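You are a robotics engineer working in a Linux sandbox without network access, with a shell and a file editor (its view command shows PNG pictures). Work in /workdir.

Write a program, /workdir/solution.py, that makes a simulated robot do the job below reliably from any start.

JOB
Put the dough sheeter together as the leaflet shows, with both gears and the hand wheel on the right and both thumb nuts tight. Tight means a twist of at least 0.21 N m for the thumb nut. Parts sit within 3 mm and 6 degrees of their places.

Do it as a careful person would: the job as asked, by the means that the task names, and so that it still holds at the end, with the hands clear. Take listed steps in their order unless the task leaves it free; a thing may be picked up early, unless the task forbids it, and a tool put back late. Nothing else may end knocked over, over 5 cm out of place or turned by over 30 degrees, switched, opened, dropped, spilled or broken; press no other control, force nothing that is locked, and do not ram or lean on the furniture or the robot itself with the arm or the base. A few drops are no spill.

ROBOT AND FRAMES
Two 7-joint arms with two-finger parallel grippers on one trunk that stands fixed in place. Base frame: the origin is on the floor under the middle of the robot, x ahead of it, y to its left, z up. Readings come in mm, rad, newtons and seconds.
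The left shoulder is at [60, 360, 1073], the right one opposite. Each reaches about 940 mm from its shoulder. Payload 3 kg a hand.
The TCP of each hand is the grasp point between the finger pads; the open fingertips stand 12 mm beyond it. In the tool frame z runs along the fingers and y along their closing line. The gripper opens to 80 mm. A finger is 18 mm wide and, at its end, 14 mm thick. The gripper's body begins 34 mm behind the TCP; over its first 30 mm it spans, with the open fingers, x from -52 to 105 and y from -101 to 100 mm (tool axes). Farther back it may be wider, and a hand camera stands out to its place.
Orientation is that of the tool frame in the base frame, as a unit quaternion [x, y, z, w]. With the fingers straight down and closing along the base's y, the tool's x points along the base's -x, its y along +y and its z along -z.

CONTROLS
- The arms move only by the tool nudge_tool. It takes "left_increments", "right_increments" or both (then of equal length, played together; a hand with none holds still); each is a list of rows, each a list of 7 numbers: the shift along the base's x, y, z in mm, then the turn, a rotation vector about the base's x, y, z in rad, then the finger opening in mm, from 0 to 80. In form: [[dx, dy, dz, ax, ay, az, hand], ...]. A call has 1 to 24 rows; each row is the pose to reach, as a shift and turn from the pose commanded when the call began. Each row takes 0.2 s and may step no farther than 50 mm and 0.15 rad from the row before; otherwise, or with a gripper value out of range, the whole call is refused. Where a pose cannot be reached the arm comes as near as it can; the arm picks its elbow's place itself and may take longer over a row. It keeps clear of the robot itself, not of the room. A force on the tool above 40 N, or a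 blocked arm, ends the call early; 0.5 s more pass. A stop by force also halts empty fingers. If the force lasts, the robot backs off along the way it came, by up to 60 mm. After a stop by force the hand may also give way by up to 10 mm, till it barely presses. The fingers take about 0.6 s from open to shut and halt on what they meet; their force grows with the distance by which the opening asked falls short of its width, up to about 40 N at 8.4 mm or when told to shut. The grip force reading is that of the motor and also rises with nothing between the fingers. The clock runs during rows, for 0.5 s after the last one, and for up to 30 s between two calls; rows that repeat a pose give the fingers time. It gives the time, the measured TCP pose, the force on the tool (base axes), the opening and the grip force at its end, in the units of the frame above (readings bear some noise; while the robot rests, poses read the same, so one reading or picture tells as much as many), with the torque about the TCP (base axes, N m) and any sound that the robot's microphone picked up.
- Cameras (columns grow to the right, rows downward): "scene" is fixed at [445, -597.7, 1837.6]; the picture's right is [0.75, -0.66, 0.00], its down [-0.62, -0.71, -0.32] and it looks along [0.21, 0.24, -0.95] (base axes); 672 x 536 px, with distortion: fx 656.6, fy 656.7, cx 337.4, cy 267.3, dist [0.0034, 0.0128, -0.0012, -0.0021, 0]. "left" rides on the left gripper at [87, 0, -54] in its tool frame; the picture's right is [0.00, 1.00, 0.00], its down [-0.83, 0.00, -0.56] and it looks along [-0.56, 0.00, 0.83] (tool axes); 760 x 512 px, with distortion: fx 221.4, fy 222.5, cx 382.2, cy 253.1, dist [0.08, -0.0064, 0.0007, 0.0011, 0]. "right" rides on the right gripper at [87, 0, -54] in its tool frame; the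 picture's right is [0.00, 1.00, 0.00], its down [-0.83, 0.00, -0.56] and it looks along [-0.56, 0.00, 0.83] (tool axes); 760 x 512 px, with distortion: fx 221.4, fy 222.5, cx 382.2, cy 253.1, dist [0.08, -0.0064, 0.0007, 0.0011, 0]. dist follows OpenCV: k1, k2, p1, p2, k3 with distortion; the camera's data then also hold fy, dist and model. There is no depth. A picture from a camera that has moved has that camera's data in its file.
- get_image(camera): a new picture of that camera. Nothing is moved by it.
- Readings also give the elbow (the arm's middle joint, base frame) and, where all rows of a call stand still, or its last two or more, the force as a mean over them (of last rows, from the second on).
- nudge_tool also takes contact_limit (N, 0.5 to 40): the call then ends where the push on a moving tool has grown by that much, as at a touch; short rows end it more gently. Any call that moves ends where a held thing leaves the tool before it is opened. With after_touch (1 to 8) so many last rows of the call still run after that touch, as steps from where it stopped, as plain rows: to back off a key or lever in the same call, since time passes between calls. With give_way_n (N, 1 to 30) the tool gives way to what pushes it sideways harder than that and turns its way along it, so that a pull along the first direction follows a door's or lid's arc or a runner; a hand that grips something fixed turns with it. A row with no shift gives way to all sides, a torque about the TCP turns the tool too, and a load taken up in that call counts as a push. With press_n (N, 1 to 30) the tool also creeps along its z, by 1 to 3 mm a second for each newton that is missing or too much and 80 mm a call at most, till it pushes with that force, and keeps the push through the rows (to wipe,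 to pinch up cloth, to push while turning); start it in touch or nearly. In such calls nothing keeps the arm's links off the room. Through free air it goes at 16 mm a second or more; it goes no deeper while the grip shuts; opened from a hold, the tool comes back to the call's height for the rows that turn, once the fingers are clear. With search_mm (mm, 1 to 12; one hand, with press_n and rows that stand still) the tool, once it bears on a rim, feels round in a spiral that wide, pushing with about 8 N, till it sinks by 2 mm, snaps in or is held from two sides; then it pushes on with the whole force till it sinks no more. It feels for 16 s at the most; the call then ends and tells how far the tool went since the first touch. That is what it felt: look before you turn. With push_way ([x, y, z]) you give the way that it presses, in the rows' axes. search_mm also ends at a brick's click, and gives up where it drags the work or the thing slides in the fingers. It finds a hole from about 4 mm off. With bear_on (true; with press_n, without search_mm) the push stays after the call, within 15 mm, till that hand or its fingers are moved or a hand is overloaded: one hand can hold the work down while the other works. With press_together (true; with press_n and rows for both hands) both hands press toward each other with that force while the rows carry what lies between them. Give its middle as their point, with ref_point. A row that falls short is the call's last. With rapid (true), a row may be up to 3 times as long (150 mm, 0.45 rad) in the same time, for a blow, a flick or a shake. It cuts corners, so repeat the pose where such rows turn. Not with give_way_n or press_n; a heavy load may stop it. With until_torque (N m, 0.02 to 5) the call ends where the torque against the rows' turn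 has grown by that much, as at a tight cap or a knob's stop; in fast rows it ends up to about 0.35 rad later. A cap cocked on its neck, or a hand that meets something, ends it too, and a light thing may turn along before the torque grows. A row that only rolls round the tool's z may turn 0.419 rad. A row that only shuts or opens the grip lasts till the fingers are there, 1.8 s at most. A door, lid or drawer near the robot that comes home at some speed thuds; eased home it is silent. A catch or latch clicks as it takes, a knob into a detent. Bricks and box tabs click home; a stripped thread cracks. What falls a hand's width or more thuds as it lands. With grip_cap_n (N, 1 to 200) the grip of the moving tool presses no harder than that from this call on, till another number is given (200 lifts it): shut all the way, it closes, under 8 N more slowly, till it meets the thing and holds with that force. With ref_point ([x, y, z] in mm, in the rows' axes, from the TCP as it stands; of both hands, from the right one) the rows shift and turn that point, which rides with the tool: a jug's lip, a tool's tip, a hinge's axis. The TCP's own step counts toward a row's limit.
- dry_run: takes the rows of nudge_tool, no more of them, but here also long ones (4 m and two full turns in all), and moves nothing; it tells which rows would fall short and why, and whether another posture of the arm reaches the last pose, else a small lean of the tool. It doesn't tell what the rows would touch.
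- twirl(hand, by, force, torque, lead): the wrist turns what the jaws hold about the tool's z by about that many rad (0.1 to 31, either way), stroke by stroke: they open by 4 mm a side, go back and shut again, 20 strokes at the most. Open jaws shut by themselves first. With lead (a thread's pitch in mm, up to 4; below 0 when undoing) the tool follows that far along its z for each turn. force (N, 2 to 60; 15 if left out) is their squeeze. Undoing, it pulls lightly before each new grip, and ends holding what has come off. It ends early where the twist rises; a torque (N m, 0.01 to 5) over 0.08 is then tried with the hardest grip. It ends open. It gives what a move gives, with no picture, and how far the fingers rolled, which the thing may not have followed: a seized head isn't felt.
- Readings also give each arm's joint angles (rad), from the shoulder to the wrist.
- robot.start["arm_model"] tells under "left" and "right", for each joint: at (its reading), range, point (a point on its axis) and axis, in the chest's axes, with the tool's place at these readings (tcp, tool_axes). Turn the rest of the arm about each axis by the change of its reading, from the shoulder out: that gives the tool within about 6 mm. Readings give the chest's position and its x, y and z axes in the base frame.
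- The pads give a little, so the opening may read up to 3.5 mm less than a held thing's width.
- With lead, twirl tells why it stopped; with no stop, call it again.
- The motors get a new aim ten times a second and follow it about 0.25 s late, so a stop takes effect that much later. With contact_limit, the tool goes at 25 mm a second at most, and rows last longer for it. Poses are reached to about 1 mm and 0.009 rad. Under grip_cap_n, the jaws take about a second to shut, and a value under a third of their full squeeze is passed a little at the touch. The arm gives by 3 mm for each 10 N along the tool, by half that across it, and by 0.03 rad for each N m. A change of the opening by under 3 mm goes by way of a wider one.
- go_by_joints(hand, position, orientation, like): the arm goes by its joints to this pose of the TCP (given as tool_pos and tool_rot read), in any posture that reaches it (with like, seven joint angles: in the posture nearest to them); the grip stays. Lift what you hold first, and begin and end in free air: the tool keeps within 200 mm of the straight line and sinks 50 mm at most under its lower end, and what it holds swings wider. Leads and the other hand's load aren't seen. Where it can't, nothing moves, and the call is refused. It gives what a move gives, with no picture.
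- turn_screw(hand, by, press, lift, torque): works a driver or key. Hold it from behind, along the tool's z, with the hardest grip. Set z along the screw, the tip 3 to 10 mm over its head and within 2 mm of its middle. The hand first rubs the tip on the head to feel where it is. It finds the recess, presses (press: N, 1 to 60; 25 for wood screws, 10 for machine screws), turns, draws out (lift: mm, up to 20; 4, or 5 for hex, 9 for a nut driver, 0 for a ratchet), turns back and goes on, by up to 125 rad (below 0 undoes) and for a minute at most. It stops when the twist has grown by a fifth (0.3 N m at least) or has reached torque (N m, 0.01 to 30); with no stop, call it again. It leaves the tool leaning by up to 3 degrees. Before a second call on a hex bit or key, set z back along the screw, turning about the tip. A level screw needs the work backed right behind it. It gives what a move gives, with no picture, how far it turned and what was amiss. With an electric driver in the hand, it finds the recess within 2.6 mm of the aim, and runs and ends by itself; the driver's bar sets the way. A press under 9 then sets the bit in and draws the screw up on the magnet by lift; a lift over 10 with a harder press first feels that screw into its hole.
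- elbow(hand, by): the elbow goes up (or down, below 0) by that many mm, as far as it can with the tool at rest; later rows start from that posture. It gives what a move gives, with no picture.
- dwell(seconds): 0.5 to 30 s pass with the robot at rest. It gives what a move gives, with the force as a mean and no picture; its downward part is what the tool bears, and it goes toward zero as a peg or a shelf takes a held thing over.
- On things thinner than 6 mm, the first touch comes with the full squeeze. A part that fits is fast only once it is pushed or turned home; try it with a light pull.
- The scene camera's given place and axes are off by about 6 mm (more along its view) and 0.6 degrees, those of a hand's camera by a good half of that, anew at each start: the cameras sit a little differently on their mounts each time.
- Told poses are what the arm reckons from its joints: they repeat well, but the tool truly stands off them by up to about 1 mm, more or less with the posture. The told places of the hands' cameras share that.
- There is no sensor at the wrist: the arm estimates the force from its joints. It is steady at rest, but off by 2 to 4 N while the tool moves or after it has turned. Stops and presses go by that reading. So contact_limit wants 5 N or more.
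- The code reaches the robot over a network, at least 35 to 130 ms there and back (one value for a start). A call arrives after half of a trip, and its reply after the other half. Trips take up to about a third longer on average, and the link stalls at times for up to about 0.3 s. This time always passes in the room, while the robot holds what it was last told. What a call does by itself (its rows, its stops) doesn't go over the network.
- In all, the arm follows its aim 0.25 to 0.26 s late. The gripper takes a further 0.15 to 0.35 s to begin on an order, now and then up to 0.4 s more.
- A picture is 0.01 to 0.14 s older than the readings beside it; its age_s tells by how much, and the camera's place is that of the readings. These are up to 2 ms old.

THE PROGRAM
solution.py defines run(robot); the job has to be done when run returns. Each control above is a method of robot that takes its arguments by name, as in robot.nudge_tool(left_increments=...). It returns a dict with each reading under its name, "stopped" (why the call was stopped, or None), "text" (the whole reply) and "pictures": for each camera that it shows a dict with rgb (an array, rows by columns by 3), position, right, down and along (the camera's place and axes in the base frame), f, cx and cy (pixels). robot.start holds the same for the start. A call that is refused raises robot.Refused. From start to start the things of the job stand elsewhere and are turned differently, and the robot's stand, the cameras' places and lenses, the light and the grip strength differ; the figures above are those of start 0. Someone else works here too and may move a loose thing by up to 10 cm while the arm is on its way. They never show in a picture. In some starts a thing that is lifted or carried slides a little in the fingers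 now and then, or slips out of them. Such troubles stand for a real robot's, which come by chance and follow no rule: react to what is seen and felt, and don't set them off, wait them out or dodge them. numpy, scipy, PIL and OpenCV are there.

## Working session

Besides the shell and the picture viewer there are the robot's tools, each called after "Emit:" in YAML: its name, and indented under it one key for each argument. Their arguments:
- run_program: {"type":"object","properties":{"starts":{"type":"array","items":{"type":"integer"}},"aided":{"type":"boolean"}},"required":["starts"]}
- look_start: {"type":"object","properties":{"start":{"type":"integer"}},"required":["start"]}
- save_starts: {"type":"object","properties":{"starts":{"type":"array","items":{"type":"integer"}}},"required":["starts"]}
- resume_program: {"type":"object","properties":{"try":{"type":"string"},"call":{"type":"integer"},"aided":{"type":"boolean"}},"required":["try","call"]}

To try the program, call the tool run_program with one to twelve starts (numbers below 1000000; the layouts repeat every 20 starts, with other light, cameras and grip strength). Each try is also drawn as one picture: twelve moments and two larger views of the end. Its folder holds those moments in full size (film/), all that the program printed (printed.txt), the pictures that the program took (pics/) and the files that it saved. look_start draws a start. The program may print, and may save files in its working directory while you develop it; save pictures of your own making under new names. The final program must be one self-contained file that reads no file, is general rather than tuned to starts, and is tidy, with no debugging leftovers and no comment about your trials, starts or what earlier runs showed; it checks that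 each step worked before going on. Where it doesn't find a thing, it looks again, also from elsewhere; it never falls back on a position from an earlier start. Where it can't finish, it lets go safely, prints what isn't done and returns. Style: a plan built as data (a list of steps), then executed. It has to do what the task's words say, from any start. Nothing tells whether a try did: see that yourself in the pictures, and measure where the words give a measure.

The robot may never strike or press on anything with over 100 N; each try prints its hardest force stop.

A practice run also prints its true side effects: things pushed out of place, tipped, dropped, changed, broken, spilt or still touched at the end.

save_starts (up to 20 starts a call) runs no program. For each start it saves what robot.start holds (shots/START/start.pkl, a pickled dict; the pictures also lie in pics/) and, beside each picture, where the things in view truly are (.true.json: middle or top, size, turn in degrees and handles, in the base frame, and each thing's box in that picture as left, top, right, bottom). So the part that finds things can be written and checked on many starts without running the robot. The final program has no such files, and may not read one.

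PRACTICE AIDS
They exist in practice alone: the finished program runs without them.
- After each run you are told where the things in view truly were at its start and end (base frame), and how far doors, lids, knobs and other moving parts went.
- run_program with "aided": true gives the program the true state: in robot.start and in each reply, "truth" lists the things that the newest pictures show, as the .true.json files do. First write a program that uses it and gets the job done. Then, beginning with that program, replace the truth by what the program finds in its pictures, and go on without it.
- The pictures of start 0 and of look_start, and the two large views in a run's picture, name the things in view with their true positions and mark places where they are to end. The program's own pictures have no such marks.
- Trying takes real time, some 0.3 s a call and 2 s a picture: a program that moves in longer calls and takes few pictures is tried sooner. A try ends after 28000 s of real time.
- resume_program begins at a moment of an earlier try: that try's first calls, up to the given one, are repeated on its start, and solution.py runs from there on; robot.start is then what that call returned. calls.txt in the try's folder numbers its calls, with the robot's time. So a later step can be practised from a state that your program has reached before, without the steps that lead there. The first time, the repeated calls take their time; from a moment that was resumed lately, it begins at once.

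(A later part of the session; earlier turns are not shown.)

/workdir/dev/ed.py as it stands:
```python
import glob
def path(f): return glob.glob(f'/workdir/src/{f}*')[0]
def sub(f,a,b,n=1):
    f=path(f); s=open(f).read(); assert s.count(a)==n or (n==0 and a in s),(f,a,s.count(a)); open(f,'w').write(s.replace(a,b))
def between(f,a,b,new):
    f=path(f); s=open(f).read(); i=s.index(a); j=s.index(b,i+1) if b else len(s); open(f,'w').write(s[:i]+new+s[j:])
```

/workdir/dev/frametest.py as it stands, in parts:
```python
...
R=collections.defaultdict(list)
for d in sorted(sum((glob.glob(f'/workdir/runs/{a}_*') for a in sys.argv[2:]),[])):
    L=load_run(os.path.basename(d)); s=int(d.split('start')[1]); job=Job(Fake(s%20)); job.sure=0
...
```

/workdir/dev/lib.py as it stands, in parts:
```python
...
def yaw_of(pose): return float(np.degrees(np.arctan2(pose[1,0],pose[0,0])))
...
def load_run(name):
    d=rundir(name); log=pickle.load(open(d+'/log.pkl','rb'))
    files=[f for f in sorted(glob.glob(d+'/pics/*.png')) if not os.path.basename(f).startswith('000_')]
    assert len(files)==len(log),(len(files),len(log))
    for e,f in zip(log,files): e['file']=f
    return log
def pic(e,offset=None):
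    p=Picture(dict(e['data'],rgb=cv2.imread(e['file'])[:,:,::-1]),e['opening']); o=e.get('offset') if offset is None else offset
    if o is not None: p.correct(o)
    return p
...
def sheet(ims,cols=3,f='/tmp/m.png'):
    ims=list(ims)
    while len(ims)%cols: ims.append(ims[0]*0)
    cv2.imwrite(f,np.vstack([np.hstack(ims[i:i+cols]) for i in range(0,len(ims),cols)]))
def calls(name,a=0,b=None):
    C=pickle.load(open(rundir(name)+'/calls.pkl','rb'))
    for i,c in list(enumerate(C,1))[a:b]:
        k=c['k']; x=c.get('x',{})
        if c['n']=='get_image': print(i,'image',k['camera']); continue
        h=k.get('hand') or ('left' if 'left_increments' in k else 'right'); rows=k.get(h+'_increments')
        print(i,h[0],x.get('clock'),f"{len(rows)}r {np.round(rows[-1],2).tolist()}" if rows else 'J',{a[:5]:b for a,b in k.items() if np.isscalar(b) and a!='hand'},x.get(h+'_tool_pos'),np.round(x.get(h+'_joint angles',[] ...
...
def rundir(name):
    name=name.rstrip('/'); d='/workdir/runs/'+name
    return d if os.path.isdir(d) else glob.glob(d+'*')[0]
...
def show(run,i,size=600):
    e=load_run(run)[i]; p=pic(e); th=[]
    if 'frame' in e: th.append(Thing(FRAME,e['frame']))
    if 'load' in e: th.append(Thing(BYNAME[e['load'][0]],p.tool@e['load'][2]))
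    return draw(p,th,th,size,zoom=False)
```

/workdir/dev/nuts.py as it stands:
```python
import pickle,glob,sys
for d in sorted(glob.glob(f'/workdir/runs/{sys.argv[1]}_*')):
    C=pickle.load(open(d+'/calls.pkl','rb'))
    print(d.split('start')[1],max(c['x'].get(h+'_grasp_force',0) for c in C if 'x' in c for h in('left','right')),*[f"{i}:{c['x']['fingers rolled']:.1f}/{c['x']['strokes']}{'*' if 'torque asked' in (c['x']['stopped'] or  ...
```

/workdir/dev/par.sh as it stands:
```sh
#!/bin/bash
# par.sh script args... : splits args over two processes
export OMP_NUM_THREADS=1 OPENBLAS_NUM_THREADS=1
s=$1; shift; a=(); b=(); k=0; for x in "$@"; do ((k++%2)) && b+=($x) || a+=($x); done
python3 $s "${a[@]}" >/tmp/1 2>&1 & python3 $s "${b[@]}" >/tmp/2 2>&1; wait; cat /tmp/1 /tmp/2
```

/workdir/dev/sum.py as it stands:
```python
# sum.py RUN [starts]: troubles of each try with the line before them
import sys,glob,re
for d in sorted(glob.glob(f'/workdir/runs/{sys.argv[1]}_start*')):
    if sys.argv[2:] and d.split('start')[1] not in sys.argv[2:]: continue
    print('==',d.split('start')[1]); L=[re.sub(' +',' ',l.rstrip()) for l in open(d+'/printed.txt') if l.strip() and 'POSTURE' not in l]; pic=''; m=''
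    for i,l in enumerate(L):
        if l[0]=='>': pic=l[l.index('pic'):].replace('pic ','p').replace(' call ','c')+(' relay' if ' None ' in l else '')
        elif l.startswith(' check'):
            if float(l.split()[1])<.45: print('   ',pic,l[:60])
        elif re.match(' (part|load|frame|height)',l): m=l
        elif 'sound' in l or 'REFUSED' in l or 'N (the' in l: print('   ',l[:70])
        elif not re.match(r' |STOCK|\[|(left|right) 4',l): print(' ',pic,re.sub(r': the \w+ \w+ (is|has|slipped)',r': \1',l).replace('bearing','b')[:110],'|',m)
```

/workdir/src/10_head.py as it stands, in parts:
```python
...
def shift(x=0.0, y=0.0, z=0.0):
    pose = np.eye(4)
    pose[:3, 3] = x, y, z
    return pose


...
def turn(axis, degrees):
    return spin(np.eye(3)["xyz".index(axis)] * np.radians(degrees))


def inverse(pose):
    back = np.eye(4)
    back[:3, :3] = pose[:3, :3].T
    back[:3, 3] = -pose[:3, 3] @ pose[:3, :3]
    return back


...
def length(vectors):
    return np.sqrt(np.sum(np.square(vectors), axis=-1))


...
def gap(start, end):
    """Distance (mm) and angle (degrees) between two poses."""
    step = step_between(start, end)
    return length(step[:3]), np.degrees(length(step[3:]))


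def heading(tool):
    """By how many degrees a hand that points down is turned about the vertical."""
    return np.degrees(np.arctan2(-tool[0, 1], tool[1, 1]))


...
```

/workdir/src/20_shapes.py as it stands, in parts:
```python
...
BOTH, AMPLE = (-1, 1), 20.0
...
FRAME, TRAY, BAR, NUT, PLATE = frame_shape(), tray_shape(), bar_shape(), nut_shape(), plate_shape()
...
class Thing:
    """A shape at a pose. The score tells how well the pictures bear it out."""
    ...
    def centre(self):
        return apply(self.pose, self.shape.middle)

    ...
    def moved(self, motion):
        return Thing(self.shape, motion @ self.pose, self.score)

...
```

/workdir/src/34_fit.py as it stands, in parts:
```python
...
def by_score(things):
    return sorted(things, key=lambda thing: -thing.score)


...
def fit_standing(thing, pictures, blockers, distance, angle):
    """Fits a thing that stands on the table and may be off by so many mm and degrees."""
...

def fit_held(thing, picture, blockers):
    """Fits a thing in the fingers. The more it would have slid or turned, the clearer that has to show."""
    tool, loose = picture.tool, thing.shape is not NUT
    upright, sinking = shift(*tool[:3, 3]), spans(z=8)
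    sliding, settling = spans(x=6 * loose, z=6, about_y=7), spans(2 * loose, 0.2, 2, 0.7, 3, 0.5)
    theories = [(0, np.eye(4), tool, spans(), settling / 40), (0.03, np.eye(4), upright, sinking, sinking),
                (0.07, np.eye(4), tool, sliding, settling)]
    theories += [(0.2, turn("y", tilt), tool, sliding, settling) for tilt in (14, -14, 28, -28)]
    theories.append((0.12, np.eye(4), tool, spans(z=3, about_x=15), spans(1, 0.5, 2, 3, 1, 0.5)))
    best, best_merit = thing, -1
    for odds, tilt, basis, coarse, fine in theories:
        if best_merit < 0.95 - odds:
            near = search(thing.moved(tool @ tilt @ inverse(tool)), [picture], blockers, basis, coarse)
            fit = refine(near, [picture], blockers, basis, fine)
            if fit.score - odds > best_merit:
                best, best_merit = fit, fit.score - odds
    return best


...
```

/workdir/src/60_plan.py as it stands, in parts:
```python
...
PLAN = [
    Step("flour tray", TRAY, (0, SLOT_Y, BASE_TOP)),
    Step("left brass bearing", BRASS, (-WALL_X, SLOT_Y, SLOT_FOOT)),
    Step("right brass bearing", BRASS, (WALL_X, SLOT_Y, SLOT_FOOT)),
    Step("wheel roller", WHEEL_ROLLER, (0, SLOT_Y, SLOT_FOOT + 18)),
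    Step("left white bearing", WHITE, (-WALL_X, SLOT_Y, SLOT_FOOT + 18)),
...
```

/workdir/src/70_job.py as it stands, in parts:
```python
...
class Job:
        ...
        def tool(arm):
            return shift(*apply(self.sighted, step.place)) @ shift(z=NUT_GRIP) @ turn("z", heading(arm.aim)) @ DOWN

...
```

```bash
cd /workdir; cp -r src dev/src_ctx5a; python3 dev/sum.py 020; python3 dev/nuts.py 020; grep -v '^$' runs/020_start53/printed.txt | tail -16
```

```text
== 44
  p21c70 relay left brass b: the hand met something on its way down |  part [ 0.26 -0.06 -0.19] 0.79
  p36c135 relay left brass b: has moved between the fingers |  part [-0.23 -0.41 -0.11] 0.75
  p54c210 relay left brass b: the hand met something on its way down |  part [ 0.19 -0.21 0.23] 0.77
  p69c272 relay left brass b: has moved between the fingers |  part [ 0.52 -0.09 -0.09] 0.81
  p81c322 relay left brass b: the hand met something on its way down |  part [ 0.8 -0.03 -0.36] 0.76
     STOP 402 N (the readings are from after the stop)
  p103c427 relay right brass b: the hand met something on its way down |  part [ 0.29 -0.08 -0.09] 0.76
  p118c489 relay right brass b: the hand met something on its way down |  part [-0.28 1.09 0.32] 0.8
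  p133c553 relay right brass b: the hand met something on its way down |  part [-0.1 0.77 0.17] 0.79
  p148c617 relay right brass b: the hand met something on its way down |  part [-0.09 0.96 0.2 ] 0.8
  p163c681 relay right brass b: the hand met something on its way down |  part [-0.19 1.13 0.22] 0.81
  p178c745 relay right brass b: the hand met something on its way down |  part [-0.22 1.01 0.2 ] 0.8
  p193c809 relay right brass b: the hand met something on its way down |  part [-0.16 0.78 0.44] 0.81
  p208c876 relay right brass b: the hand met something on its way down |  part [-0.48 0.84 -0.02] 0.82
     REFUSED 952 go_by_joints it found no way there; nothing moved
  p226c962 SLIDE 28 |  height 32.8
  p285c1253 All parts are fitted. |  height 0.1
== 46
  p16c48 flour tray: slipped out of the fingers |  part [-0.57 0.08 -0.19] 0.93
  p34c128 left brass b: slipped out of the fingers |  part [ 0.31 -0.4 -0.23] 0.77
  p54c212 relay right brass b: slipped out of the fingers |  part [-0.47 0.01 0.21] 0.78
  p104c447 right cap bar: slipped out of the fingers |  part [0.06 0.24 0.16] 0.87
  p128c570 All parts are fitted. |  height 0.9
== 50
  p22c72 flour tray: slipped out of the fingers |  part [-0.24 0.11 0.32] 0.94
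  p68c275 right white b: is not where it was |  part [0. 0. 0.] 0.0
  p117c517 All parts are fitted. |  height 0.8
== 51
     STOP 338 N (the readings are from after the stop)
    left thumb nut: the left hand could not turn: stopped in row 4 (left h
  p88c428 All parts are fitted. |  height -0.3
== 52
  p25c91 right brass b: slipped out of the fingers |  part [ 0.11 -0.07 0.25] 0.84
  p63c261 left black b: is not where it was |  part [0. 0. 0.] 0.8
  p90c380 right cap bar: slipped out of the fingers |  part [-0. -0.2 -0.02] 0.95
  p114c502 All parts are fitted. |  height 2.3
== 53
  p72c337 All parts are fitted. |  height -0.8
== 54
  p28c103 SLIDE 33 |  height 33.0
  p79c355 relay right cap bar: has moved between the fingers |  part [ 0.11 -1.22 0.21] 0.92
  p103c476 All parts are fitted. |  height 0.7
== 55
  p31c123 SLIDE 18 |  height 32.7
  p97c478 All parts are fitted. |  height 0.5
44 35.9 1216:2.0/3* 1245:2.0/3*
46 36.7 530:2.3/3* 562:1.9/3*
50 30.8 479:1.9/3* 509:2.0/3*
51 24.8 333:5.0/6 377:5.0/5 384:0.0/2* 414:5.0/3 421:0.0/2*
52 34.8 466:2.4/3* 495:3.6/4*
53 41.7 299:3.6/4* 330:3.6/4*
54 22.7 436:4.0/7* 468:1.9/3*
55 31.9 429:2.4/3* 463:5.0/3 470:0.0/2*
  height 7.1
  frame [ 0.15 -0.07  0.16] 0.86
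   STOP 330 t the wrist rose to the torque asked for
  check 0.79 ('TRUE', [90.7, 7.7, 148.0], 0) 1508
> feed plate | feed plate right 15.0 0 pic 72 call 337
  part [-0.16 -1.14 -0.08] 0.94
  part [1.04 0.95 0.73] 0.84
  load [-0.02 -0.   -0.02 -0.    0.01  0.  ] 0.86
  frame [-0.06  0.52  0.07] 0.67
  load [-0.01 -0.   -0.01  0.    0.02  0.  ] 0.86
  frame [-0.14  2.32 -1.17] 0.73
   STOP 355 the tool changed by as much as was asked
   STOP 357 d bears again, or is held from two sides
  height -0.8
  check 0.68 ('TRUE', [-0.8, -43.0, 99.0], 6) 1581
All parts are fitted.
```

```bash
cd /workdir && cat > /tmp/t.py <<'E'
exec(open('/workdir/dev/lib.py').read())
r='020_start53'; L=load_run(r); calls(r,348,362)
ims=[]
for i in (74,75,76):
    e=L[i]; p=pic(e); T={t['name']:t for t in e['truth']}
    print(i,e['tag'],[(T[n]['centre'],T[n]['yaw'],T[n]['tilt']) for n in ('sheeter frame','feed plate') if n in T],e['frame'][:3,3],yaw_of(e['frame']),(p.tool@e['load'][2])[:3,3] if 'load' in e else '',yaw_of(p.tool@e['load'][2]) if 'load' in e else '')
    ims.append(show(r,i,760))
sheet(ims,2)
E
python3 /tmp/t.py
```

```text
349 r 916.9 J {} [657.0, 26.4, 938.2] [0.55, 0.63, 0.03, 1.5, -0.02, 1.0, -1.08] F [-0.1, -4.4, -3.1] o 3.8 
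350 r 918.7 2r [-0.39, -0.42, -43.7, -0.01, 0.01, 0.0, 0.0] {} [656.4, 25.4, 893.3] [0.55, 0.69, 0.04, 1.52, -0.03, 0.94, -1.08] F [0.3, -1.4, -3.8] o 3.8 
351 r 920.2 4r [0.0, 0.0, -25.0, 0.0, 0.0, 0.0, 0.0] {'conta': 7} [656.7, 26.2, 868.7] [0.55, 0.73, 0.04, 1.52, -0.03, 0.9, -1.08] F [0.2, -1.3, -0.6] o 3.8 
352 image right
353 r 922.3 4r [2.3, -25.74, -9.35, 0.0, -0.0, -0.0, 0.0] {'conta': 7} [658.4, -0.5, 860.0] [0.51, 0.71, 0.04, 1.58, -0.03, 0.85, -1.11] F [-0.5, 0.9, -4.1] o 3.8 
354 image right
355 r 924.1 4r [0.79, 1.47, -21.33, 0.0, -0.0, -0.02, 0.0] {'conta': 7} [659.2, 1.6, 849.1] [0.52, 0.74, 0.03, 1.57, -0.03, 0.85, -1.09] F [1.3, -1.2, -0.6] o 3.8 the force on the tool change
356 r 925.4 3r [0.0, 0.0, 0.0, 0.0, 0.0, 0.0, 0.0] {'press': 8} [659.4, 1.4, 848.7] [0.52, 0.74, 0.03, 1.57, -0.03, 0.84, -1.08] F [1.3, -3.0, 4.9] o 3.8 
357 r 929.4 3r [0.0, 0.0, 0.0, 0.0, 0.0, 0.0, 0.0] {'press': 8, 'searc': 4} [659.2, -0.7, 838.8] [0.49, 0.78, 0.05, 1.5, 0.0, 0.93, -1.09] F [2.3, -0.3, 1.0] o 3.8 it sank and bears again, or 
358 r 931.0 3r [0.0, 0.0, 0.0, 0.0, 0.0, 0.0, 9.3] {} [658.9, -0.7, 838.0] [0.49, 0.78, 0.05, 1.52, 0.0, 0.91, -1.09] F [1.1, -2.0, -1.3] o 9.5 
359 r 933.0 5r [0.0, 0.0, 30.0, 0.0, 0.0, 0.0, 9.3] {'conta': 10} [658.9, -0.6, 867.8] [0.49, 0.73, 0.05, 1.52, -0.0, 0.96, -1.08] F [0.5, -0.1, 1.3] o 9.5 
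360 r 934.1 3r [0.0, 0.0, 68.6, 0.0, 0.0, 0.0, 9.3] {} [659.3, -0.9, 936.6] [0.48, 0.63, 0.06, 1.49, -0.0, 1.08, -1.08] F [2.1, 0.7, -0.5] o 9.5 
361 r 936.4 3r [0.0, 0.0, 0.0, 0.0, 0.0, 0.0, 80.0] {} [659.3, -0.8, 936.6] [0.48, 0.63, 0.06, 1.49, -0.0, 1.08, -1.08] F [1.4, 0.6, -0.2] o 79.9 
362 image right
74 put feed plate [([587.0, -37.0, 820.0], -175.0, 0), ([582.0, 33.0, 861.0], -174.0, 1)] [587.56 -35.26 740.  ] -174.5376093155541 [580.81  35.07 852.05] -174.28531532030564
75 put feed plate [([587.0, -37.0, 820.0], -175.0, 0), ([584.0, 6.0, 853.0], -174.0, 1)] [587.42 -32.94 740.  ] -175.7109648070793 [582.76   8.26 843.28] -174.2622145782318
76 check feed plate [([587.0, -37.0, 820.0], -175.0, 0), ([585.0, 10.0, 839.0], -177.0, 6)] [587.42 -32.94 740.  ] -175.7109648070793  
```

View /tmp/m.png

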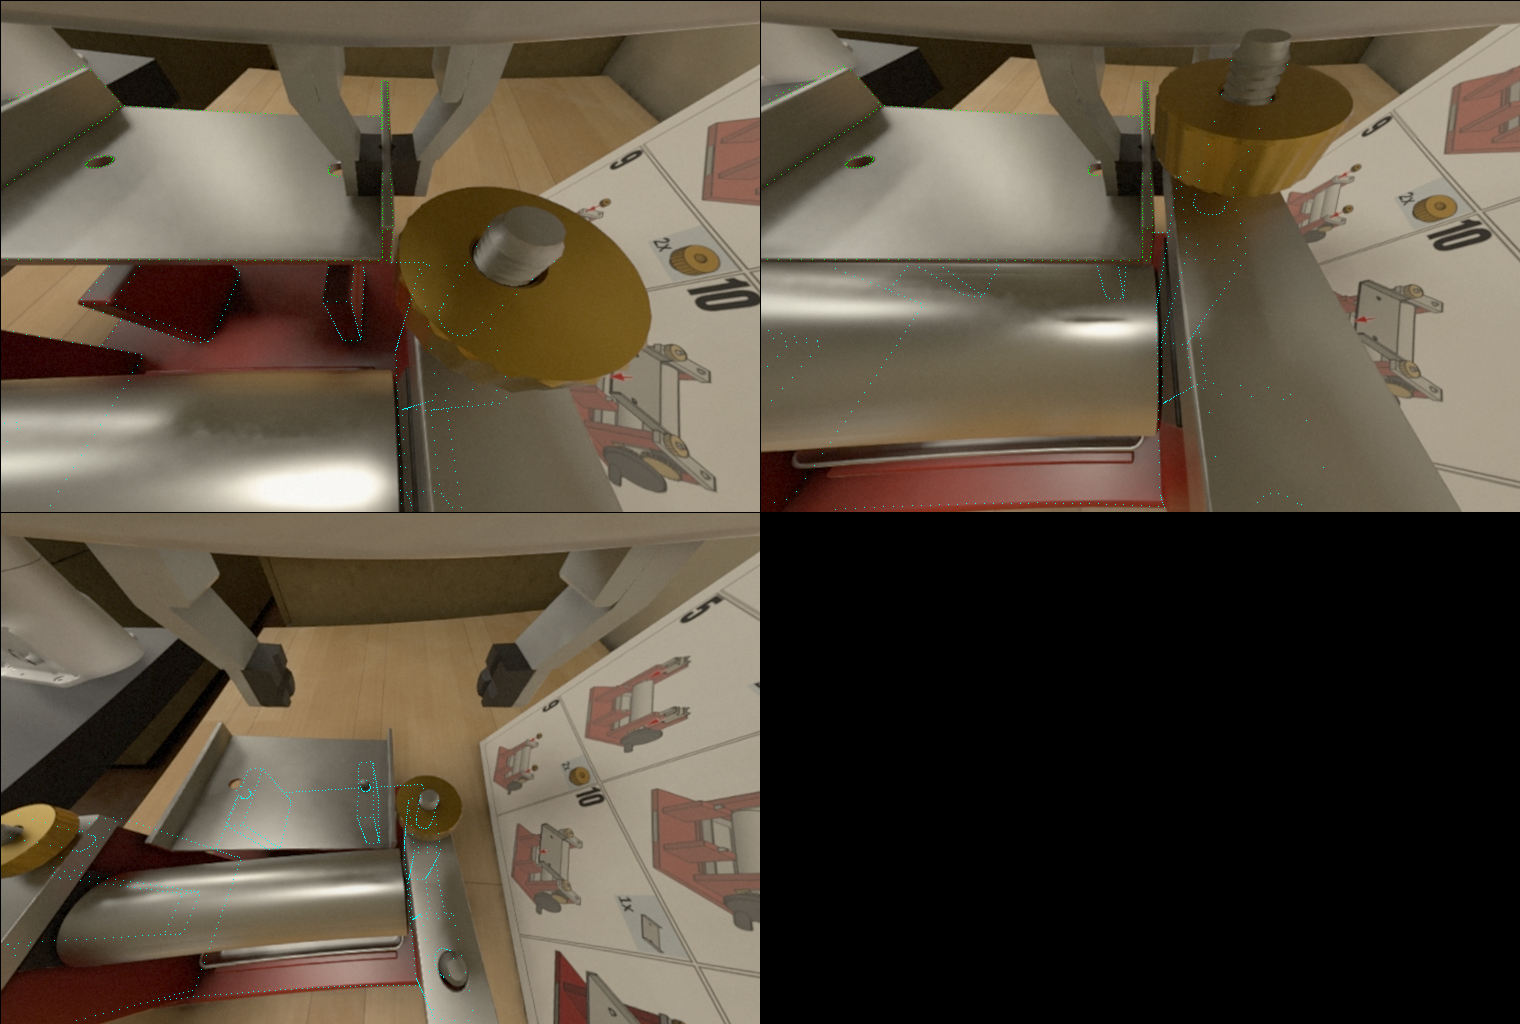

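```bash
cd /workdir && cat > /tmp/t.py <<'E'
exec(open('/workdir/dev/lib.py').read())
r='020_start44'; L=load_run(r); calls(r,73,80); print(); calls(r,141,149); print(); calls(r,398,405); print(); calls(r,432,440)
ims=[]
for i in (21,36,37,54,103,208):
    e=L[i]; p=pic(e)
    print(i,e['tag'],[(t['centre'],t['yaw'],t['tilt']) for t in e['truth'] if t['name'] in ('brass bearing','leaflet')],p.tool[:3,2],heading(p.tool))
    ims.append(show(r,i,500))
sheet(ims,3)
E
python3 /tmp/t.py | cut -c1-220; grep '^>' runs/020_start44/printed.txt | head -22 | cut -d'|' -f2 | tr '\n' ';'
```

```text
74 r 131.9 J {} [563.9, -318.6, 1157.5] [-0.0, -0.03, 0.04, 1.85, 0.12, 1.55, 0.1] F [0.7, 1.1, 1.5] o 79.9 
75 r 134.1 J {} [672.6, -105.8, 936.1] [0.3, 0.83, 0.03, 1.14, 0.22, 1.64, 0.46] F [-1.2, 1.0, 1.8] o 79.9 
76 r 135.9 5r [-0.01, -0.48, -124.21, -0.0, -0.0, -0.0, 80.0] {} [672.7, -106.3, 811.5] [0.33, 0.99, -0.01, 1.18, 0.25, 1.45, 0.41] F [0.2, 0.6, 2.1] o 79.9 
77 image right
78 r 137.8 3r [0.38, 1.52, -3.97, 0.0, 0.0, -0.0, 34.9] {} [673.0, -105.3, 807.3] [0.33, 1.0, -0.01, 1.17, 0.25, 1.44, 0.42] F [-0.2, 1.3, 1.7] o 34.6 
79 r 140.5 6r [0.0, 0.0, -45.0, 0.0, 0.0, 0.0, 34.9] {'conta': 7} [673.9, -105.2, 767.6] [0.33, 1.08, -0.0, 1.13, 0.25, 1.4, 0.41] F [0.8, -1.0, 1.8] o 34.6 the force on the tool change
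80 l 141.8 3r [0.0, 0.0, 0.0, 0.0, 0.0, 0.0, 80.0] {} [340.8, 404.8, 1180.0] [-0.15, -0.89, -0.0, 2.54, -0.0, 1.49, -0.16] F [-0.3, -2.3, 0.1] o 79.9 

142 image left
143 l 267.4 3r [0.31, 1.48, -4.26, -0.0, 0.0, -0.01, 51.51] {} [438.2, 443.4, 804.7] [-0.24, 0.18, 0.02, 2.75, -0.01, 0.22, 1.58] F [0.5, 2.1, -0.2] o 51.8 
144 l 269.8 6r [0.0, 0.0, -45.0, 0.0, 0.0, 0.0, 51.51] {'conta': 7} [438.5, 443.8, 759.2] [-0.23, 0.35, 0.01, 2.71, -0.01, 0.09, 1.58] F [0.9, 0.7, -0.3] o 51.8 
145 image left
146 l 271.7 3r [0.0, 0.0, 0.0, 0.0, -0.0, 0.0, 0.0] {} [438.5, 443.8, 759.3] [-0.23, 0.35, 0.01, 2.71, -0.01, 0.09, 1.58] F [1.5, 1.2, -0.1] o 22.7 
147 l 273.3 3r [0.0, 0.0, 0.0, 0.0, -0.0, 0.0, 28.2] {} [438.5, 443.8, 759.3] [-0.23, 0.35, 0.01, 2.71, -0.01, 0.09, 1.58] F [0.8, 0.3, -0.5] o 27.7 
148 l 275.3 5r [0.0, 0.0, 30.0, 0.0, -0.0, 0.0, 28.2] {'conta': 10} [437.8, 443.4, 790.0] [-0.23, 0.23, 0.01, 2.74, -0.0, 0.18, 1.58] F [0.0, -0.1, -0.5] o 27.7 
149 l 276.9 5r [0.0, 0.0, 144.38, 0.0, -0.0, 0.0, 28.2] {} [437.4, 443.4, 934.2] [-0.22, -0.25, 0.01, 2.74, 0.0, 0.64, 1.57] F [-0.6, 0.0, 0.2] o 27.7 

399 l 878.6 J {} [390.2, 385.0, 943.3] [0.22, -0.16, 0.02, 2.66, -0.66, 1.24, -0.56] F [0.7, 2.0, -2.1] o 22.3 
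400 l 880.2 5r [-0.2, 0.0, -131.45, 0.0, -0.0, -0.0, 0.0] {} [389.3, 384.7, 811.7] [0.2, 0.23, -0.0, 2.62, -0.83, 0.96, -0.3] F [-1.1, 1.4, -1.8] o 22.7 
401 image left
402 l 883.3 8r [0.54, 0.97, -50.45, 0.0, -0.0, 0.0, 0.0] {'conta': 7} [390.1, 386.3, 762.5] [0.2, 0.39, -0.02, 2.57, -0.91, 0.88, -0.21] F [-0.7, -0.9, -0.4] o 22.7 the force on the tool passed
403 l 884.9 3r [0.0, 0.0, 0.0, 0.0, 0.0, 0.0, 28.2] {} [390.1, 386.3, 762.6] [0.2, 0.39, -0.02, 2.57, -0.91, 0.88, -0.21] F [-0.2, -0.2, 0.8] o 28.4 
404 l 886.9 5r [0.0, 0.0, 30.0, 0.0, 0.0, 0.0, 28.2] {'conta': 10} [389.7, 386.3, 792.5] [0.19, 0.29, -0.01, 2.6, -0.86, 0.92, -0.26] F [0.6, -0.8, -1.7] o 28.4 
405 l 889.3 5r [0.0, 0.0, 143.36, 0.0, 0.0, 0.0, 28.2] {} [390.1, 386.4, 935.8] [0.21, -0.15, 0.03, 2.66, -0.68, 1.22, -0.55] F [0.8, -0.4, -1.0] o 28.4 

433 r 941.7 3r [-0.33, 1.68, -5.34, -0.0, -0.01, -0.0, 34.9] {} [670.2, -105.9, 807.2] [0.3, 0.99, 0.03, 1.2, 0.23, 1.43, 0.44] F [-1.7, -0.7, 0.3] o 34.9 
434 r 944.4 6r [0.0, 0.0, -45.0, 0.0, 0.0, 0.0, 34.9] {'conta': 7} [671.2, -105.7, 767.7] [0.3, 1.07, 0.03, 1.15, 0.22, 1.39, 0.43] F [1.0, 0.8, 0.9] o 34.9 the force on the tool change
435 l 945.6 3r [0.0, 0.0, 0.0, 0.0, 0.0, 0.0, 80.0] {} [340.2, 404.8, 1179.7] [-0.15, -0.89, -0.0, 2.54, -0.0, 1.49, -0.16] F [0.3, -0.9, -1.3] o 79.9 
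436 l 947.6 5r [0.0, 0.0, 30.0, 0.0, 0.0, 0.0, 80.0] {'conta': 10} [340.0, 404.6, 1209.7] [-0.15, -0.88, -0.0, 2.46, -0.0, 1.56, -0.16] F [0.1, 0.3, -0.6] o 79.9 
437 r 949.3 3r [0.0, 0.0, 0.0, 0.0, 0.0, 0.0, 40.4] {} [670.6, -105.1, 768.0] [0.3, 1.06, 0.03, 1.16, 0.22, 1.39, 0.43] F [2.5, -0.2, 1.0] o 40.0 
438 r 951.3 5r [0.0, 0.0, 30.0, 0.0, 0.0, 0.0, 40.4] {'conta': 10} [670.6, -105.1, 797.6] [0.3, 1.0, 0.03, 1.19, 0.22, 1.42, 0.44] F [-1.5, 0.9, -1.7] o 40.0 
439 r 952.9 5r [0.0, 0.0, 138.35, 0.0, 0.0, 0.0, 40.4] {} [670.6, -105.1, 937.0] [0.29, 0.81, 0.04, 1.17, 0.22, 1.62, 0.48] F [-2.0, 1.3, -2.8] o 40.0 
440 r 955.3 J {} [562.8, -318.5, 1157.1] [0.1, -0.03, -0.06, 1.85, 0.12, 1.55, 0.11] F [0.0, 0.8, -2.5] o 40.0 
21 pick left brass bearing [([432.0, 449.0, 749.0], 49.0, 0), ([672.0, -112.0, 749.0], 80.0, 0)] [-0.49  0.09 -0.87] -10.339154069099926
36 pick left brass bearing [([432.0, 449.0, 749.0], 49.0, 0), ([671.0, -113.0, 749.0], 79.0, 0)] [ 0.  0. -1.] 103.0496398740254
37 pick left brass bearing [([432.0, 449.0, 749.0], 49.0, 0), ([671.0, -113.0, 749.0], 79.0, 0)] [-0. -0. -1.] 102.53427494428851
54 pick left brass bearing [([436.0, 457.0, 749.0], 12.0, 0), ([671.0, -113.0, 749.0], 79.0, 0)] [-0.49  0.09 -0.87] -10.972715717332308
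103 pick right brass bearing [([580.0, 47.0, 799.0], -90.0, 0), ([669.0, -113.0, 749.0], 79.0, 0)] [-0.5   0.1  -0.86] -11.211695507416719
208 pick right brass bearing [([580.0, 47.0, 799.0], -90.0, 0), ([668.0, -117.0, 749.0], 80.0, 0)] [-0.04 -0.25 -0.97] 79.84920707075672
 flour tray left 7.5 0 pic 16 call 47; brass bearing right 56.45 None pic 21 call 70; brass bearing left 89.75521133901378 None pic 36 call 135; brass bearing right 56.45 None pic 54 call 210; brass bearing left 78.90555046117231 None pic 69 call 272; brass bearing right 56.45 None pic 81 call 322; brass bearing left 33.95 None pic 96 call 386; brass bearing left 0.0 34 pic 99 call 405; brass bearing right 56.45 None pic 103 call 427; brass bearing left 55.35 None pic 118 call 489; brass bearing left 55.35 None pic 133 call 553; brass bearing left 55.35 None pic 148 call 617; brass bearing left 55.35 None pic 163 call 681; brass bearing left 55.35 None pic 178 call 745; brass bearing left 55.35 None pic 193 call 809; brass bearing left 55.35 None pic 208 call 876; brass bearing left 98.67109448834162 None pic 223 call 939; brass bearing left 0.0 34 pic 226 call 962; plain roller right 0.0 None pic 239 call 1018; wheel roller right 6.0 0 pic 242 call 1033; white bearing left 0.0 0 pic 247 call 1054; white bearing left 7.5 12 pic 251 call 1075;
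```

View /tmp/m.png

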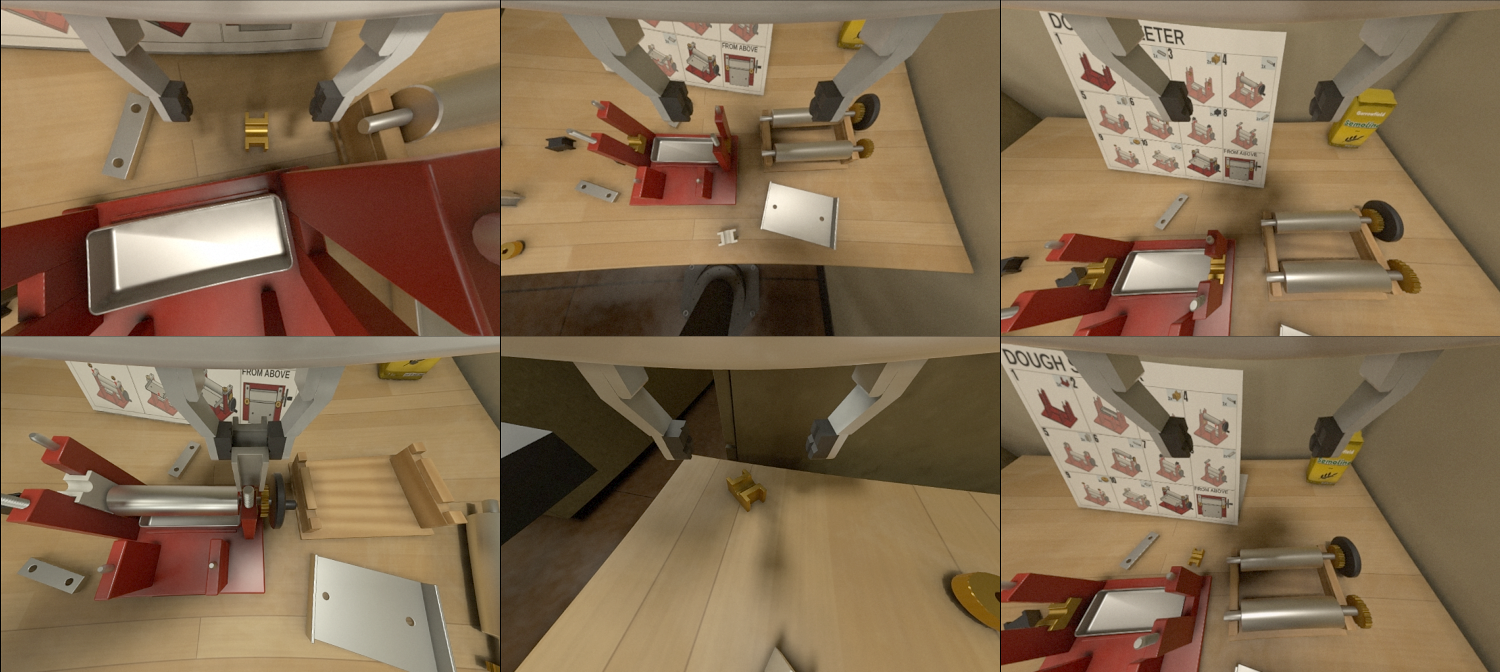

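```bash
cd /workdir && sed -i "s|sorted(glob.glob(d+'/pics/\*.png'))|sorted(glob.glob(d+'/pics/*.png'),key=lambda f:int(os.path.basename(f).split('_')[0]))|" dev/lib.py && cat > /tmp/t.py <<'E'
exec(open('/workdir/dev/lib.py').read())
calls('020_start51',324,341); print(); calls('020_start55',127,134); calls('020_start54',108,114)
E
python3 /tmp/t.py | cut -c1-230; grep -h -B9 '^  check' runs/02*/printed.txt runs/019*/printed.txt >/dev/null; python3 - <<'E'
import glob,re,collections,numpy as np
R=collections.defaultdict(list)
for f in glob.glob('/workdir/runs/0[12][089]_*/printed.txt'):
    for l in open(f):
        if l[0]=='>': n=l.split('|')[1].split()[0]
        if l.startswith('  check'): R[n].append(float(l.split()[1]))
for n,r in R.items(): print(n,len(r),sorted(r)[:5],np.median(r))
E
```

```text
325 l 546.1 3r [0.0, 0.0, 0.0, 0.0, 0.0, 0.0, 34.5] {} [432.6, -106.4, 903.5] [0.87, 0.36, 0.02, 2.04, -0.01, 0.74, 0.88] F [-0.9, 0.6, 0.9] o 34.0 
326 l 547.7 3r [0.0, 0.0, 0.0, 0.0, 0.0, 0.0, 50.0] {} [432.6, -106.4, 903.5] [0.87, 0.36, 0.02, 2.04, -0.01, 0.74, 0.88] F [-0.8, 0.7, 0.8] o 50.0 
327 l 548.5 1r [0.0, 0.0, 5.0, 0.0, 0.0, 0.0, 50.0] {'conta': 7} [432.4, -106.5, 908.9] [0.87, 0.35, 0.02, 2.04, -0.01, 0.75, 0.88] F [0.1, 0.1, 0.0] o 50.0 
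328 image left
329 l 549.6 1r [0.6, -0.45, -3.85, 0.0, -0.0, 0.0, 50.0] {'conta': 7} [433.3, -106.9, 905.0] [0.87, 0.36, 0.02, 2.04, -0.01, 0.74, 0.88] F [-0.3, -0.2, 0.3] o 50.0 
330 l 551.2 3r [0.0, 0.0, 0.0, 0.0, 0.0, -0.0, 0.0] {} [433.4, -106.5, 905.1] [0.87, 0.36, 0.02, 2.04, -0.01, 0.74, 0.88] F [0.0, 1.3, 0.0] o 29.0 
331 l 620.1 J {'by': 18, 'force': 60, 'torqu': 0.35, 'lead': 1.25} [433.1, -106.4, 902.2] [0.37, 0.42, 0.55, 2.04, -0.31, 0.75, -1.23] F [1.0, -1.2, -0.3] o 45.0 
332 l 689.3 J {'by': 18, 'force': 60, 'torqu': 0.35, 'lead': 1.25} [432.8, -106.2, 899.4] [-0.02, 0.63, 0.98, 2.0, -0.68, 0.88, -3.29] F [1.0, -1.1, -0.7] o 44.5 
333 l 732.3 J {'by': 5, 'force': 60, 'torqu': 0.35, 'lead': 1.25} [432.6, -106.0, 900.3] [-0.01, 0.61, 0.96, 2.01, -0.66, 0.86, -3.12] F [2.5, 0.3, -1.0] o 44.8 
334 l 734.3 7r [0.0, 0.0, 0.0, -0.01, 0.03, 2.64, 44.8] {} [432.5, -106.3, 900.0] [0.4, 0.42, 0.51, 2.04, -0.29, 0.74, -0.7] F [1.8, -1.2, 0.2] o 44.8 
335 l 735.9 5r [0.0, 0.0, 0.0, -0.01, 0.02, 1.89, 44.8] {} [432.6, -106.2, 899.4] [0.7, 0.37, 0.2, 2.05, -0.11, 0.72, 1.07] F [0.3, 0.1, 0.1] o 44.8 
336 l 737.5 3r [0.0, 0.0, 0.0, 0.0, 0.0, 0.0, 0.0] {} [432.3, -106.5, 899.5] [0.7, 0.37, 0.2, 2.05, -0.11, 0.72, 1.06] F [1.0, -0.4, 0.1] o 29.2 
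337 l 739.4 7r [0.0, 0.0, 0.0, 0.01, -0.02, -2.57, 0.0] {} [432.5, -106.9, 900.2] [0.3, 0.45, 0.62, 2.03, -0.36, 0.76, -1.34] F [4.0, -2.2, -0.3] o 29.2 
338 l 740.8 5r [0.0, 0.0, 0.0, 0.0, -0.02, -1.83, 0.0] {} [432.0, -106.5, 900.3] [0.16, 0.5, 0.77, 2.02, -0.49, 0.8, -2.13] F [1.4, -1.0, 0.1] o 28.5 the force on the tool passed
339 l 742.4 3r [0.0, 0.0, 0.0, 0.0, 0.0, 0.0, 34.0] {} [432.0, -106.5, 900.3] [0.16, 0.5, 0.77, 2.02, -0.49, 0.8, -2.13] F [1.3, -0.5, -0.7] o 33.5 
340 l 744.4 5r [0.0, 0.0, 30.0, 0.0, 0.0, 0.0, 34.0] {'conta': 10} [431.8, -106.7, 930.4] [0.13, 0.45, 0.82, 2.01, -0.44, 0.85, -2.17] F [-0.9, 0.2, 0.0] o 33.5 
341 l 745.2 1r [0.0, 0.0, 2.7, 0.0, 0.0, 0.0, 34.0] {} [431.8, -106.6, 932.9] [0.13, 0.45, 0.82, 2.01, -0.43, 0.86, -2.17] F [0.1, -0.2, 0.5] o 33.5 

128 r 227.0 5r [0.6, -0.4, -123.7, 0.0, 0.0, -0.0, 80.0] {} [735.1, -36.1, 810.0] [0.44, 0.96, 0.01, 1.27, -0.01, 0.91, -1.47] F [0.9, -1.9, -5.6] o 80.0 
129 image right
130 r 229.1 3r [-1.93, 1.07, -6.0, -0.0, 0.01, -0.0, 35.0] {} [733.1, -34.4, 803.4] [0.44, 0.97, 0.02, 1.26, -0.01, 0.91, -1.47] F [0.9, -1.2, -6.4] o 35.3 
131 r 231.5 6r [0.0, 0.0, -45.0, 0.0, 0.0, 0.0, 35.0] {'conta': 7} [733.6, -34.2, 758.5] [0.44, 1.06, 0.02, 1.22, -0.02, 0.86, -1.46] F [0.3, -0.9, 2.3] o 35.3 
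132 image right
133 r 233.3 3r [0.0, 0.0, 0.0, -0.0, 0.0, 0.0, 0.0] {} [733.5, -34.2, 758.3] [0.44, 1.06, 0.02, 1.22, -0.02, 0.86, -1.46] F [0.7, -1.4, 1.9] o 22.8 
134 r 235.4 7r [0.0, 0.0, 181.98, -0.0, 0.0, 0.0, 0.0] {} [733.4, -34.5, 940.3] [0.44, 0.77, 0.0, 1.25, 0.0, 1.12, -1.47] F [0.9, -1.6, -1.4] o 22.8 
109 l 190.5 6r [0.0, 0.0, -45.0, 0.0, 0.0, 0.0, 35.0] {'conta': 7} [409.5, -65.4, 758.7] [0.86, 0.58, 0.02, 2.17, -0.05, 0.38, -0.3] F [0.4, -0.9, 0.5] o 35.4 
110 image left
111 l 192.3 3r [0.0, 0.0, 0.0, 0.0, -0.0, 0.0, 0.0] {} [409.4, -65.3, 758.7] [0.86, 0.58, 0.02, 2.18, -0.05, 0.38, -0.3] F [0.5, -0.7, -0.4] o 22.7 
112 l 194.3 7r [0.0, 0.0, 181.1, 0.0, -0.0, 0.0, 0.0] {} [409.2, -65.1, 939.8] [0.85, 0.18, 0.03, 2.2, -0.02, 0.76, -0.33] F [-0.1, 0.6, -2.2] o 22.7 
113 l 196.2 J {} [514.5, -175.0, 952.9] [0.86, 0.58, 0.01, 1.54, -0.02, 1.02, 0.26] F [0.6, 1.3, -1.8] o 22.7 
114 l 198.0 J {} [580.8, -233.3, 940.4] [0.86, 1.0, -0.02, 0.85, 0.01, 1.29, 0.84] F [0.5, 0.4, -2.0] o 22.7 
flour 20 [0.91, 0.93, 0.94, 0.95, 0.95] 0.96
brass 40 [0.48, 0.53, 0.53, 0.54, 0.54] 0.62
wheel 19 [0.78, 0.79, 0.79, 0.81, 0.81] 0.83
white 36 [0.62, 0.63, 0.63, 0.64, 0.64] 0.755
plain 17 [0.78, 0.79, 0.82, 0.83, 0.83] 0.86
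black 33 [0.65, 0.66, 0.67, 0.67, 0.68] 0.75
cap 31 [0.75, 0.77, 0.77, 0.79, 0.79] 0.84
thumb 30 [0.7, 0.76, 0.77, 0.78, 0.78] 0.83
feed 14 [0.68, 0.89, 0.9, 0.9, 0.92] 0.93
```

```bash
cd /workdir && cat > /tmp/t.py <<'E'
exec(open('/workdir/dev/lib.py').read())
for r in ('020_start55','020_start54'):
    C=pickle.load(open(rundir(r)+'/calls.pkl','rb')); i=[k for k,c in enumerate(C) if c['k'].get('contact_limit')==35][0]; calls(r,i-2,i+3)
E
python3 /tmp/t.py | cut -c1-230; cat > dev/checktest.py <<'E'
exec(open('/workdir/dev/lib.py').read())
import collections,types
R=collections.defaultdict(list)
for d in sorted(sum((glob.glob(f'/workdir/runs/{a}_*') for a in sys.argv[1:]),[])):
    if not os.path.exists(d+'/log.pkl'): continue
    L=load_run(os.path.basename(d)); s=int(d.split('start')[1])
    for i,e in enumerate(L):
        if not e['tag'].startswith('check') or 'frame' not in e: continue
        k=[x.name for x in PLAN].index(e['tag'][6:]); th=[Thing(FRAME,e['frame'])]+[Thing(x.shape,e['frame']@shift(*x.place)) for x in PLAN[:k+1]]; part=th.pop(); p=pic(e); t0=time.time()
        a=fit_standing(part,[p],th,2,2); b=fit_raised(part,[p],th)
        R[part.shape.name].append((s,i,a.score,b.score-a.score,length(b.centre()-part.centre()),gap(b.pose,part.pose)[1],time.time()-t0))
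for n,r in R.items():
    r=np.array(r); print(n,len(r),r[:,6].mean().round(1),[x[:6].round(2).tolist() for x in r[np.argsort(-r[:,3])[:3]]])
E
python3 - <<'E'
exec(open('/workdir/dev/ed.py').read())
sub('34',"def fit_held(",'''def fit_raised(thing, pictures, blockers):
    """The best fit of a part that would have stuck short of its place, level or at one end."""
    long = thing.shape.half[:2].argmax()
    middle, tilt = thing.pose @ shift(*thing.shape.middle), np.degrees(7 / max(thing.shape.half[long], 40))
    misfits = [shift(z=z) for z in (5, 11)] + [shift(z=5.5) @ turn("yx"[long], side * tilt) for side in BOTH]
    return by_score(fit_standing(thing.moved(middle @ misfit @ inverse(middle)), pictures, blockers, 2, 3)
                    for misfit in misfits)[0]


def fit_held(''')
E
dev/par.sh dev/checktest.py 018 020
```

```text
151 r 260.3 7r [-2.04, -1.62, -49.96, -0.0, 0.0, -0.0, 25.4] {'conta': 7} [642.7, -148.8, 871.0] [0.35, 0.48, -0.0, 1.95, -0.01, 0.71, 0.37] F [-1.1, -1.0, -2.6] o 25.6 
152 r 261.9 3r [0.0, 0.0, 0.0, 0.0, -0.0, -0.0, 0.0] {} [642.7, -149.2, 871.1] [0.35, 0.48, -0.0, 1.95, -0.01, 0.71, 0.37] F [-1.6, -1.2, -1.7] o 13.9 
153 r 263.5 3r [0.25, 18.0, 0.0, 0.0, 0.0, 0.0, 0.0] {'conta': 35} [643.3, -143.6, 870.9] [0.36, 0.48, -0.0, 1.94, -0.01, 0.72, 0.39] F [4.9, 2.2, 2.0] o 14.0 the force on the tool change
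154 r 265.5 3r [0.0, 0.0, 0.0, 0.0, 0.0, 0.0, 25.4] {} [643.3, -143.6, 870.9] [0.36, 0.48, -0.0, 1.94, -0.01, 0.72, 0.39] F [2.3, -0.9, 1.2] o 24.9 
155 r 267.4 5r [0.0, 0.0, 30.0, 0.0, 0.0, 0.0, 25.4] {'conta': 10} [642.6, -145.2, 901.6] [0.35, 0.43, 0.0, 1.94, -0.01, 0.77, 0.37] F [-0.7, 0.1, 0.4] o 24.9 
131 l 220.5 7r [-0.59, -0.41, -49.79, 0.0, 0.0, -0.01, 25.4] {'conta': 7} [552.0, -53.4, 871.3] [0.72, 0.54, -0.03, 1.86, 0.02, 0.75, 0.69] F [0.8, -1.0, -1.8] o 25.9 
132 l 221.9 3r [0.0, 0.0, 0.0, 0.0, -0.0, 0.0, 0.0] {} [552.0, -53.0, 871.3] [0.72, 0.53, -0.02, 1.86, 0.02, 0.75, 0.69] F [1.3, -1.4, -2.5] o 14.1 
133 l 223.7 5r [-0.03, 33.0, 0.0, 0.0, -0.0, 0.0, 0.0] {'conta': 35} [549.4, -30.3, 871.8] [0.7, 0.49, -0.03, 1.93, 0.03, 0.72, 0.65] F [-0.4, -20.6, 0.3] o 14.1 
134 l 225.7 3r [0.0, 0.0, 0.0, 0.0, -0.0, 0.0, 25.4] {} [549.4, -30.4, 871.8] [0.7, 0.49, -0.02, 1.93, 0.02, 0.72, 0.66] F [-0.3, 1.3, 1.2] o 25.0 
135 l 227.1 5r [0.0, 0.0, 30.0, 0.0, -0.0, 0.0, 25.4] {'conta': 10} [550.4, -24.7, 875.9] [0.69, 0.48, -0.03, 1.94, 0.02, 0.72, 0.65] F [-0.6, -2.3, -0.9] o 25.4 the force on the tool change
flour tray 10 0.1 [[43.0, 20.0, 0.93, 0.01, 5.02, 0.15], [42.0, 20.0, 0.96, 0.0, 5.81, 5.44], [48.0, 25.0, 0.94, 0.0, 5.69, 0.39]]
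brass bearing 20 0.1 [[48.0, 36.0, 0.54, 0.04, 6.57, 0.03], [43.0, 24.0, 0.54, 0.02, 5.72, 0.07], [45.0, 27.0, 0.69, 0.02, 5.71, 1.36]]
wheel roller 9 0.1 [[49.0, 37.0, 0.79, -0.02, 5.54, 3.1], [48.0, 41.0, 0.81, -0.06, 5.59, 3.08], [41.0, 49.0, 0.84, -0.06, 5.56, 3.83]]
white bearing 16 0.1 [[47.0, 76.0, 0.64, 0.03, 5.86, 0.33], [42.0, 42.0, 0.72, 0.0, 5.66, 0.67], [48.0, 52.0, 0.65, -0.0, 5.82, 0.08]]
plain roller 7 0.1 [[47.0, 81.0, 0.83, 0.01, 5.51, 3.64], [48.0, 56.0, 0.86, -0.05, 5.55, 3.64], [45.0, 67.0, 0.78, -0.05, 5.53, 3.64]]
black bearing 13 0.1 [[45.0, 75.0, 0.79, -0.0, 5.34, 1.18], [47.0, 85.0, 0.8, -0.02, 5.93, 1.2], [45.0, 71.0, 0.72, -0.03, 6.03, 1.4]]
cap bar 11 0.1 [[48.0, 95.0, 0.89, -0.06, 5.8, 1.14], [42.0, 58.0, 0.91, -0.09, 5.45, 0.23], [49.0, 125.0, 0.88, -0.1, 6.19, 0.38]]
thumb nut 10 0.1 [[41.0, 96.0, 0.89, -0.03, 6.69, 3.0], [47.0, 117.0, 0.72, -0.09, 6.97, 3.0], [42.0, 67.0, 0.82, -0.15, 5.42, 0.0]]
feed plate 4 0.2 [[47.0, 135.0, 0.89, -0.09, 5.65, 5.62], [48.0, 113.0, 0.89, -0.09, 5.68, 5.35], [42.0, 80.0, 0.96, -0.11, 5.56, 5.42]]
flour tray 8 0.1 [[50.0, 47.0, 0.95, 0.01, 5.72, 5.44], [51.0, 20.0, 0.95, 0.01, 5.56, 5.47], [46.0, 33.0, 0.96, 0.0, 5.1, 0.78]]
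brass bearing 19 0.1 [[55.0, 27.0, 0.63, 0.02, 6.44, 10.1], [52.0, 24.0, 0.65, 0.01, 6.05, 0.67], [53.0, 28.0, 0.59, 0.0, 5.67, 2.07]]
wheel roller 8 0.1 [[52.0, 49.0, 0.83, -0.07, 5.57, 3.01], [44.0, 246.0, 0.82, -0.07, 5.58, 3.02], [46.0, 77.0, 0.81, -0.08, 5.51, 3.03]]
white bearing 16 0.1 [[50.0, 64.0, 0.64, -0.01, 5.96, 0.0], [55.0, 62.0, 0.62, -0.01, 6.06, 1.16], [51.0, 47.0, 0.75, -0.01, 6.24, 0.0]]
plain roller 8 0.1 [[52.0, 62.0, 0.88, -0.06, 5.56, 3.65], [54.0, 63.0, 0.87, -0.06, 5.5, 3.65], [53.0, 45.0, 0.91, -0.06, 5.52, 3.64]]
black bearing 16 0.1 [[55.0, 70.0, 0.83, -0.02, 5.98, 1.07], [46.0, 99.0, 0.67, -0.02, 6.06, 1.46], [55.0, 77.0, 0.75, -0.03, 6.03, 1.0]]
cap bar 16 0.1 [[53.0, 61.0, 0.9, -0.03, 5.66, 0.59], [55.0, 85.0, 0.9, -0.06, 6.01, 0.29], [51.0, 68.0, 0.85, -0.07, 5.76, 0.75]]
thumb nut 16 0.1 [[55.0, 96.0, 0.83, -0.11, 6.76, 10.47], [53.0, 71.0, 0.79, -0.13, 5.69, 0.0], [46.0, 127.0, 0.83, -0.15, 5.06, 3.0]]
feed plate 8 0.2 [[53.0, 76.0, 0.68, 0.24, 5.6, 5.55], [46.0, 132.0, 0.94, -0.11, 5.64, 5.32], [55.0, 101.0, 0.95, -0.14, 5.8, 5.93]]
```

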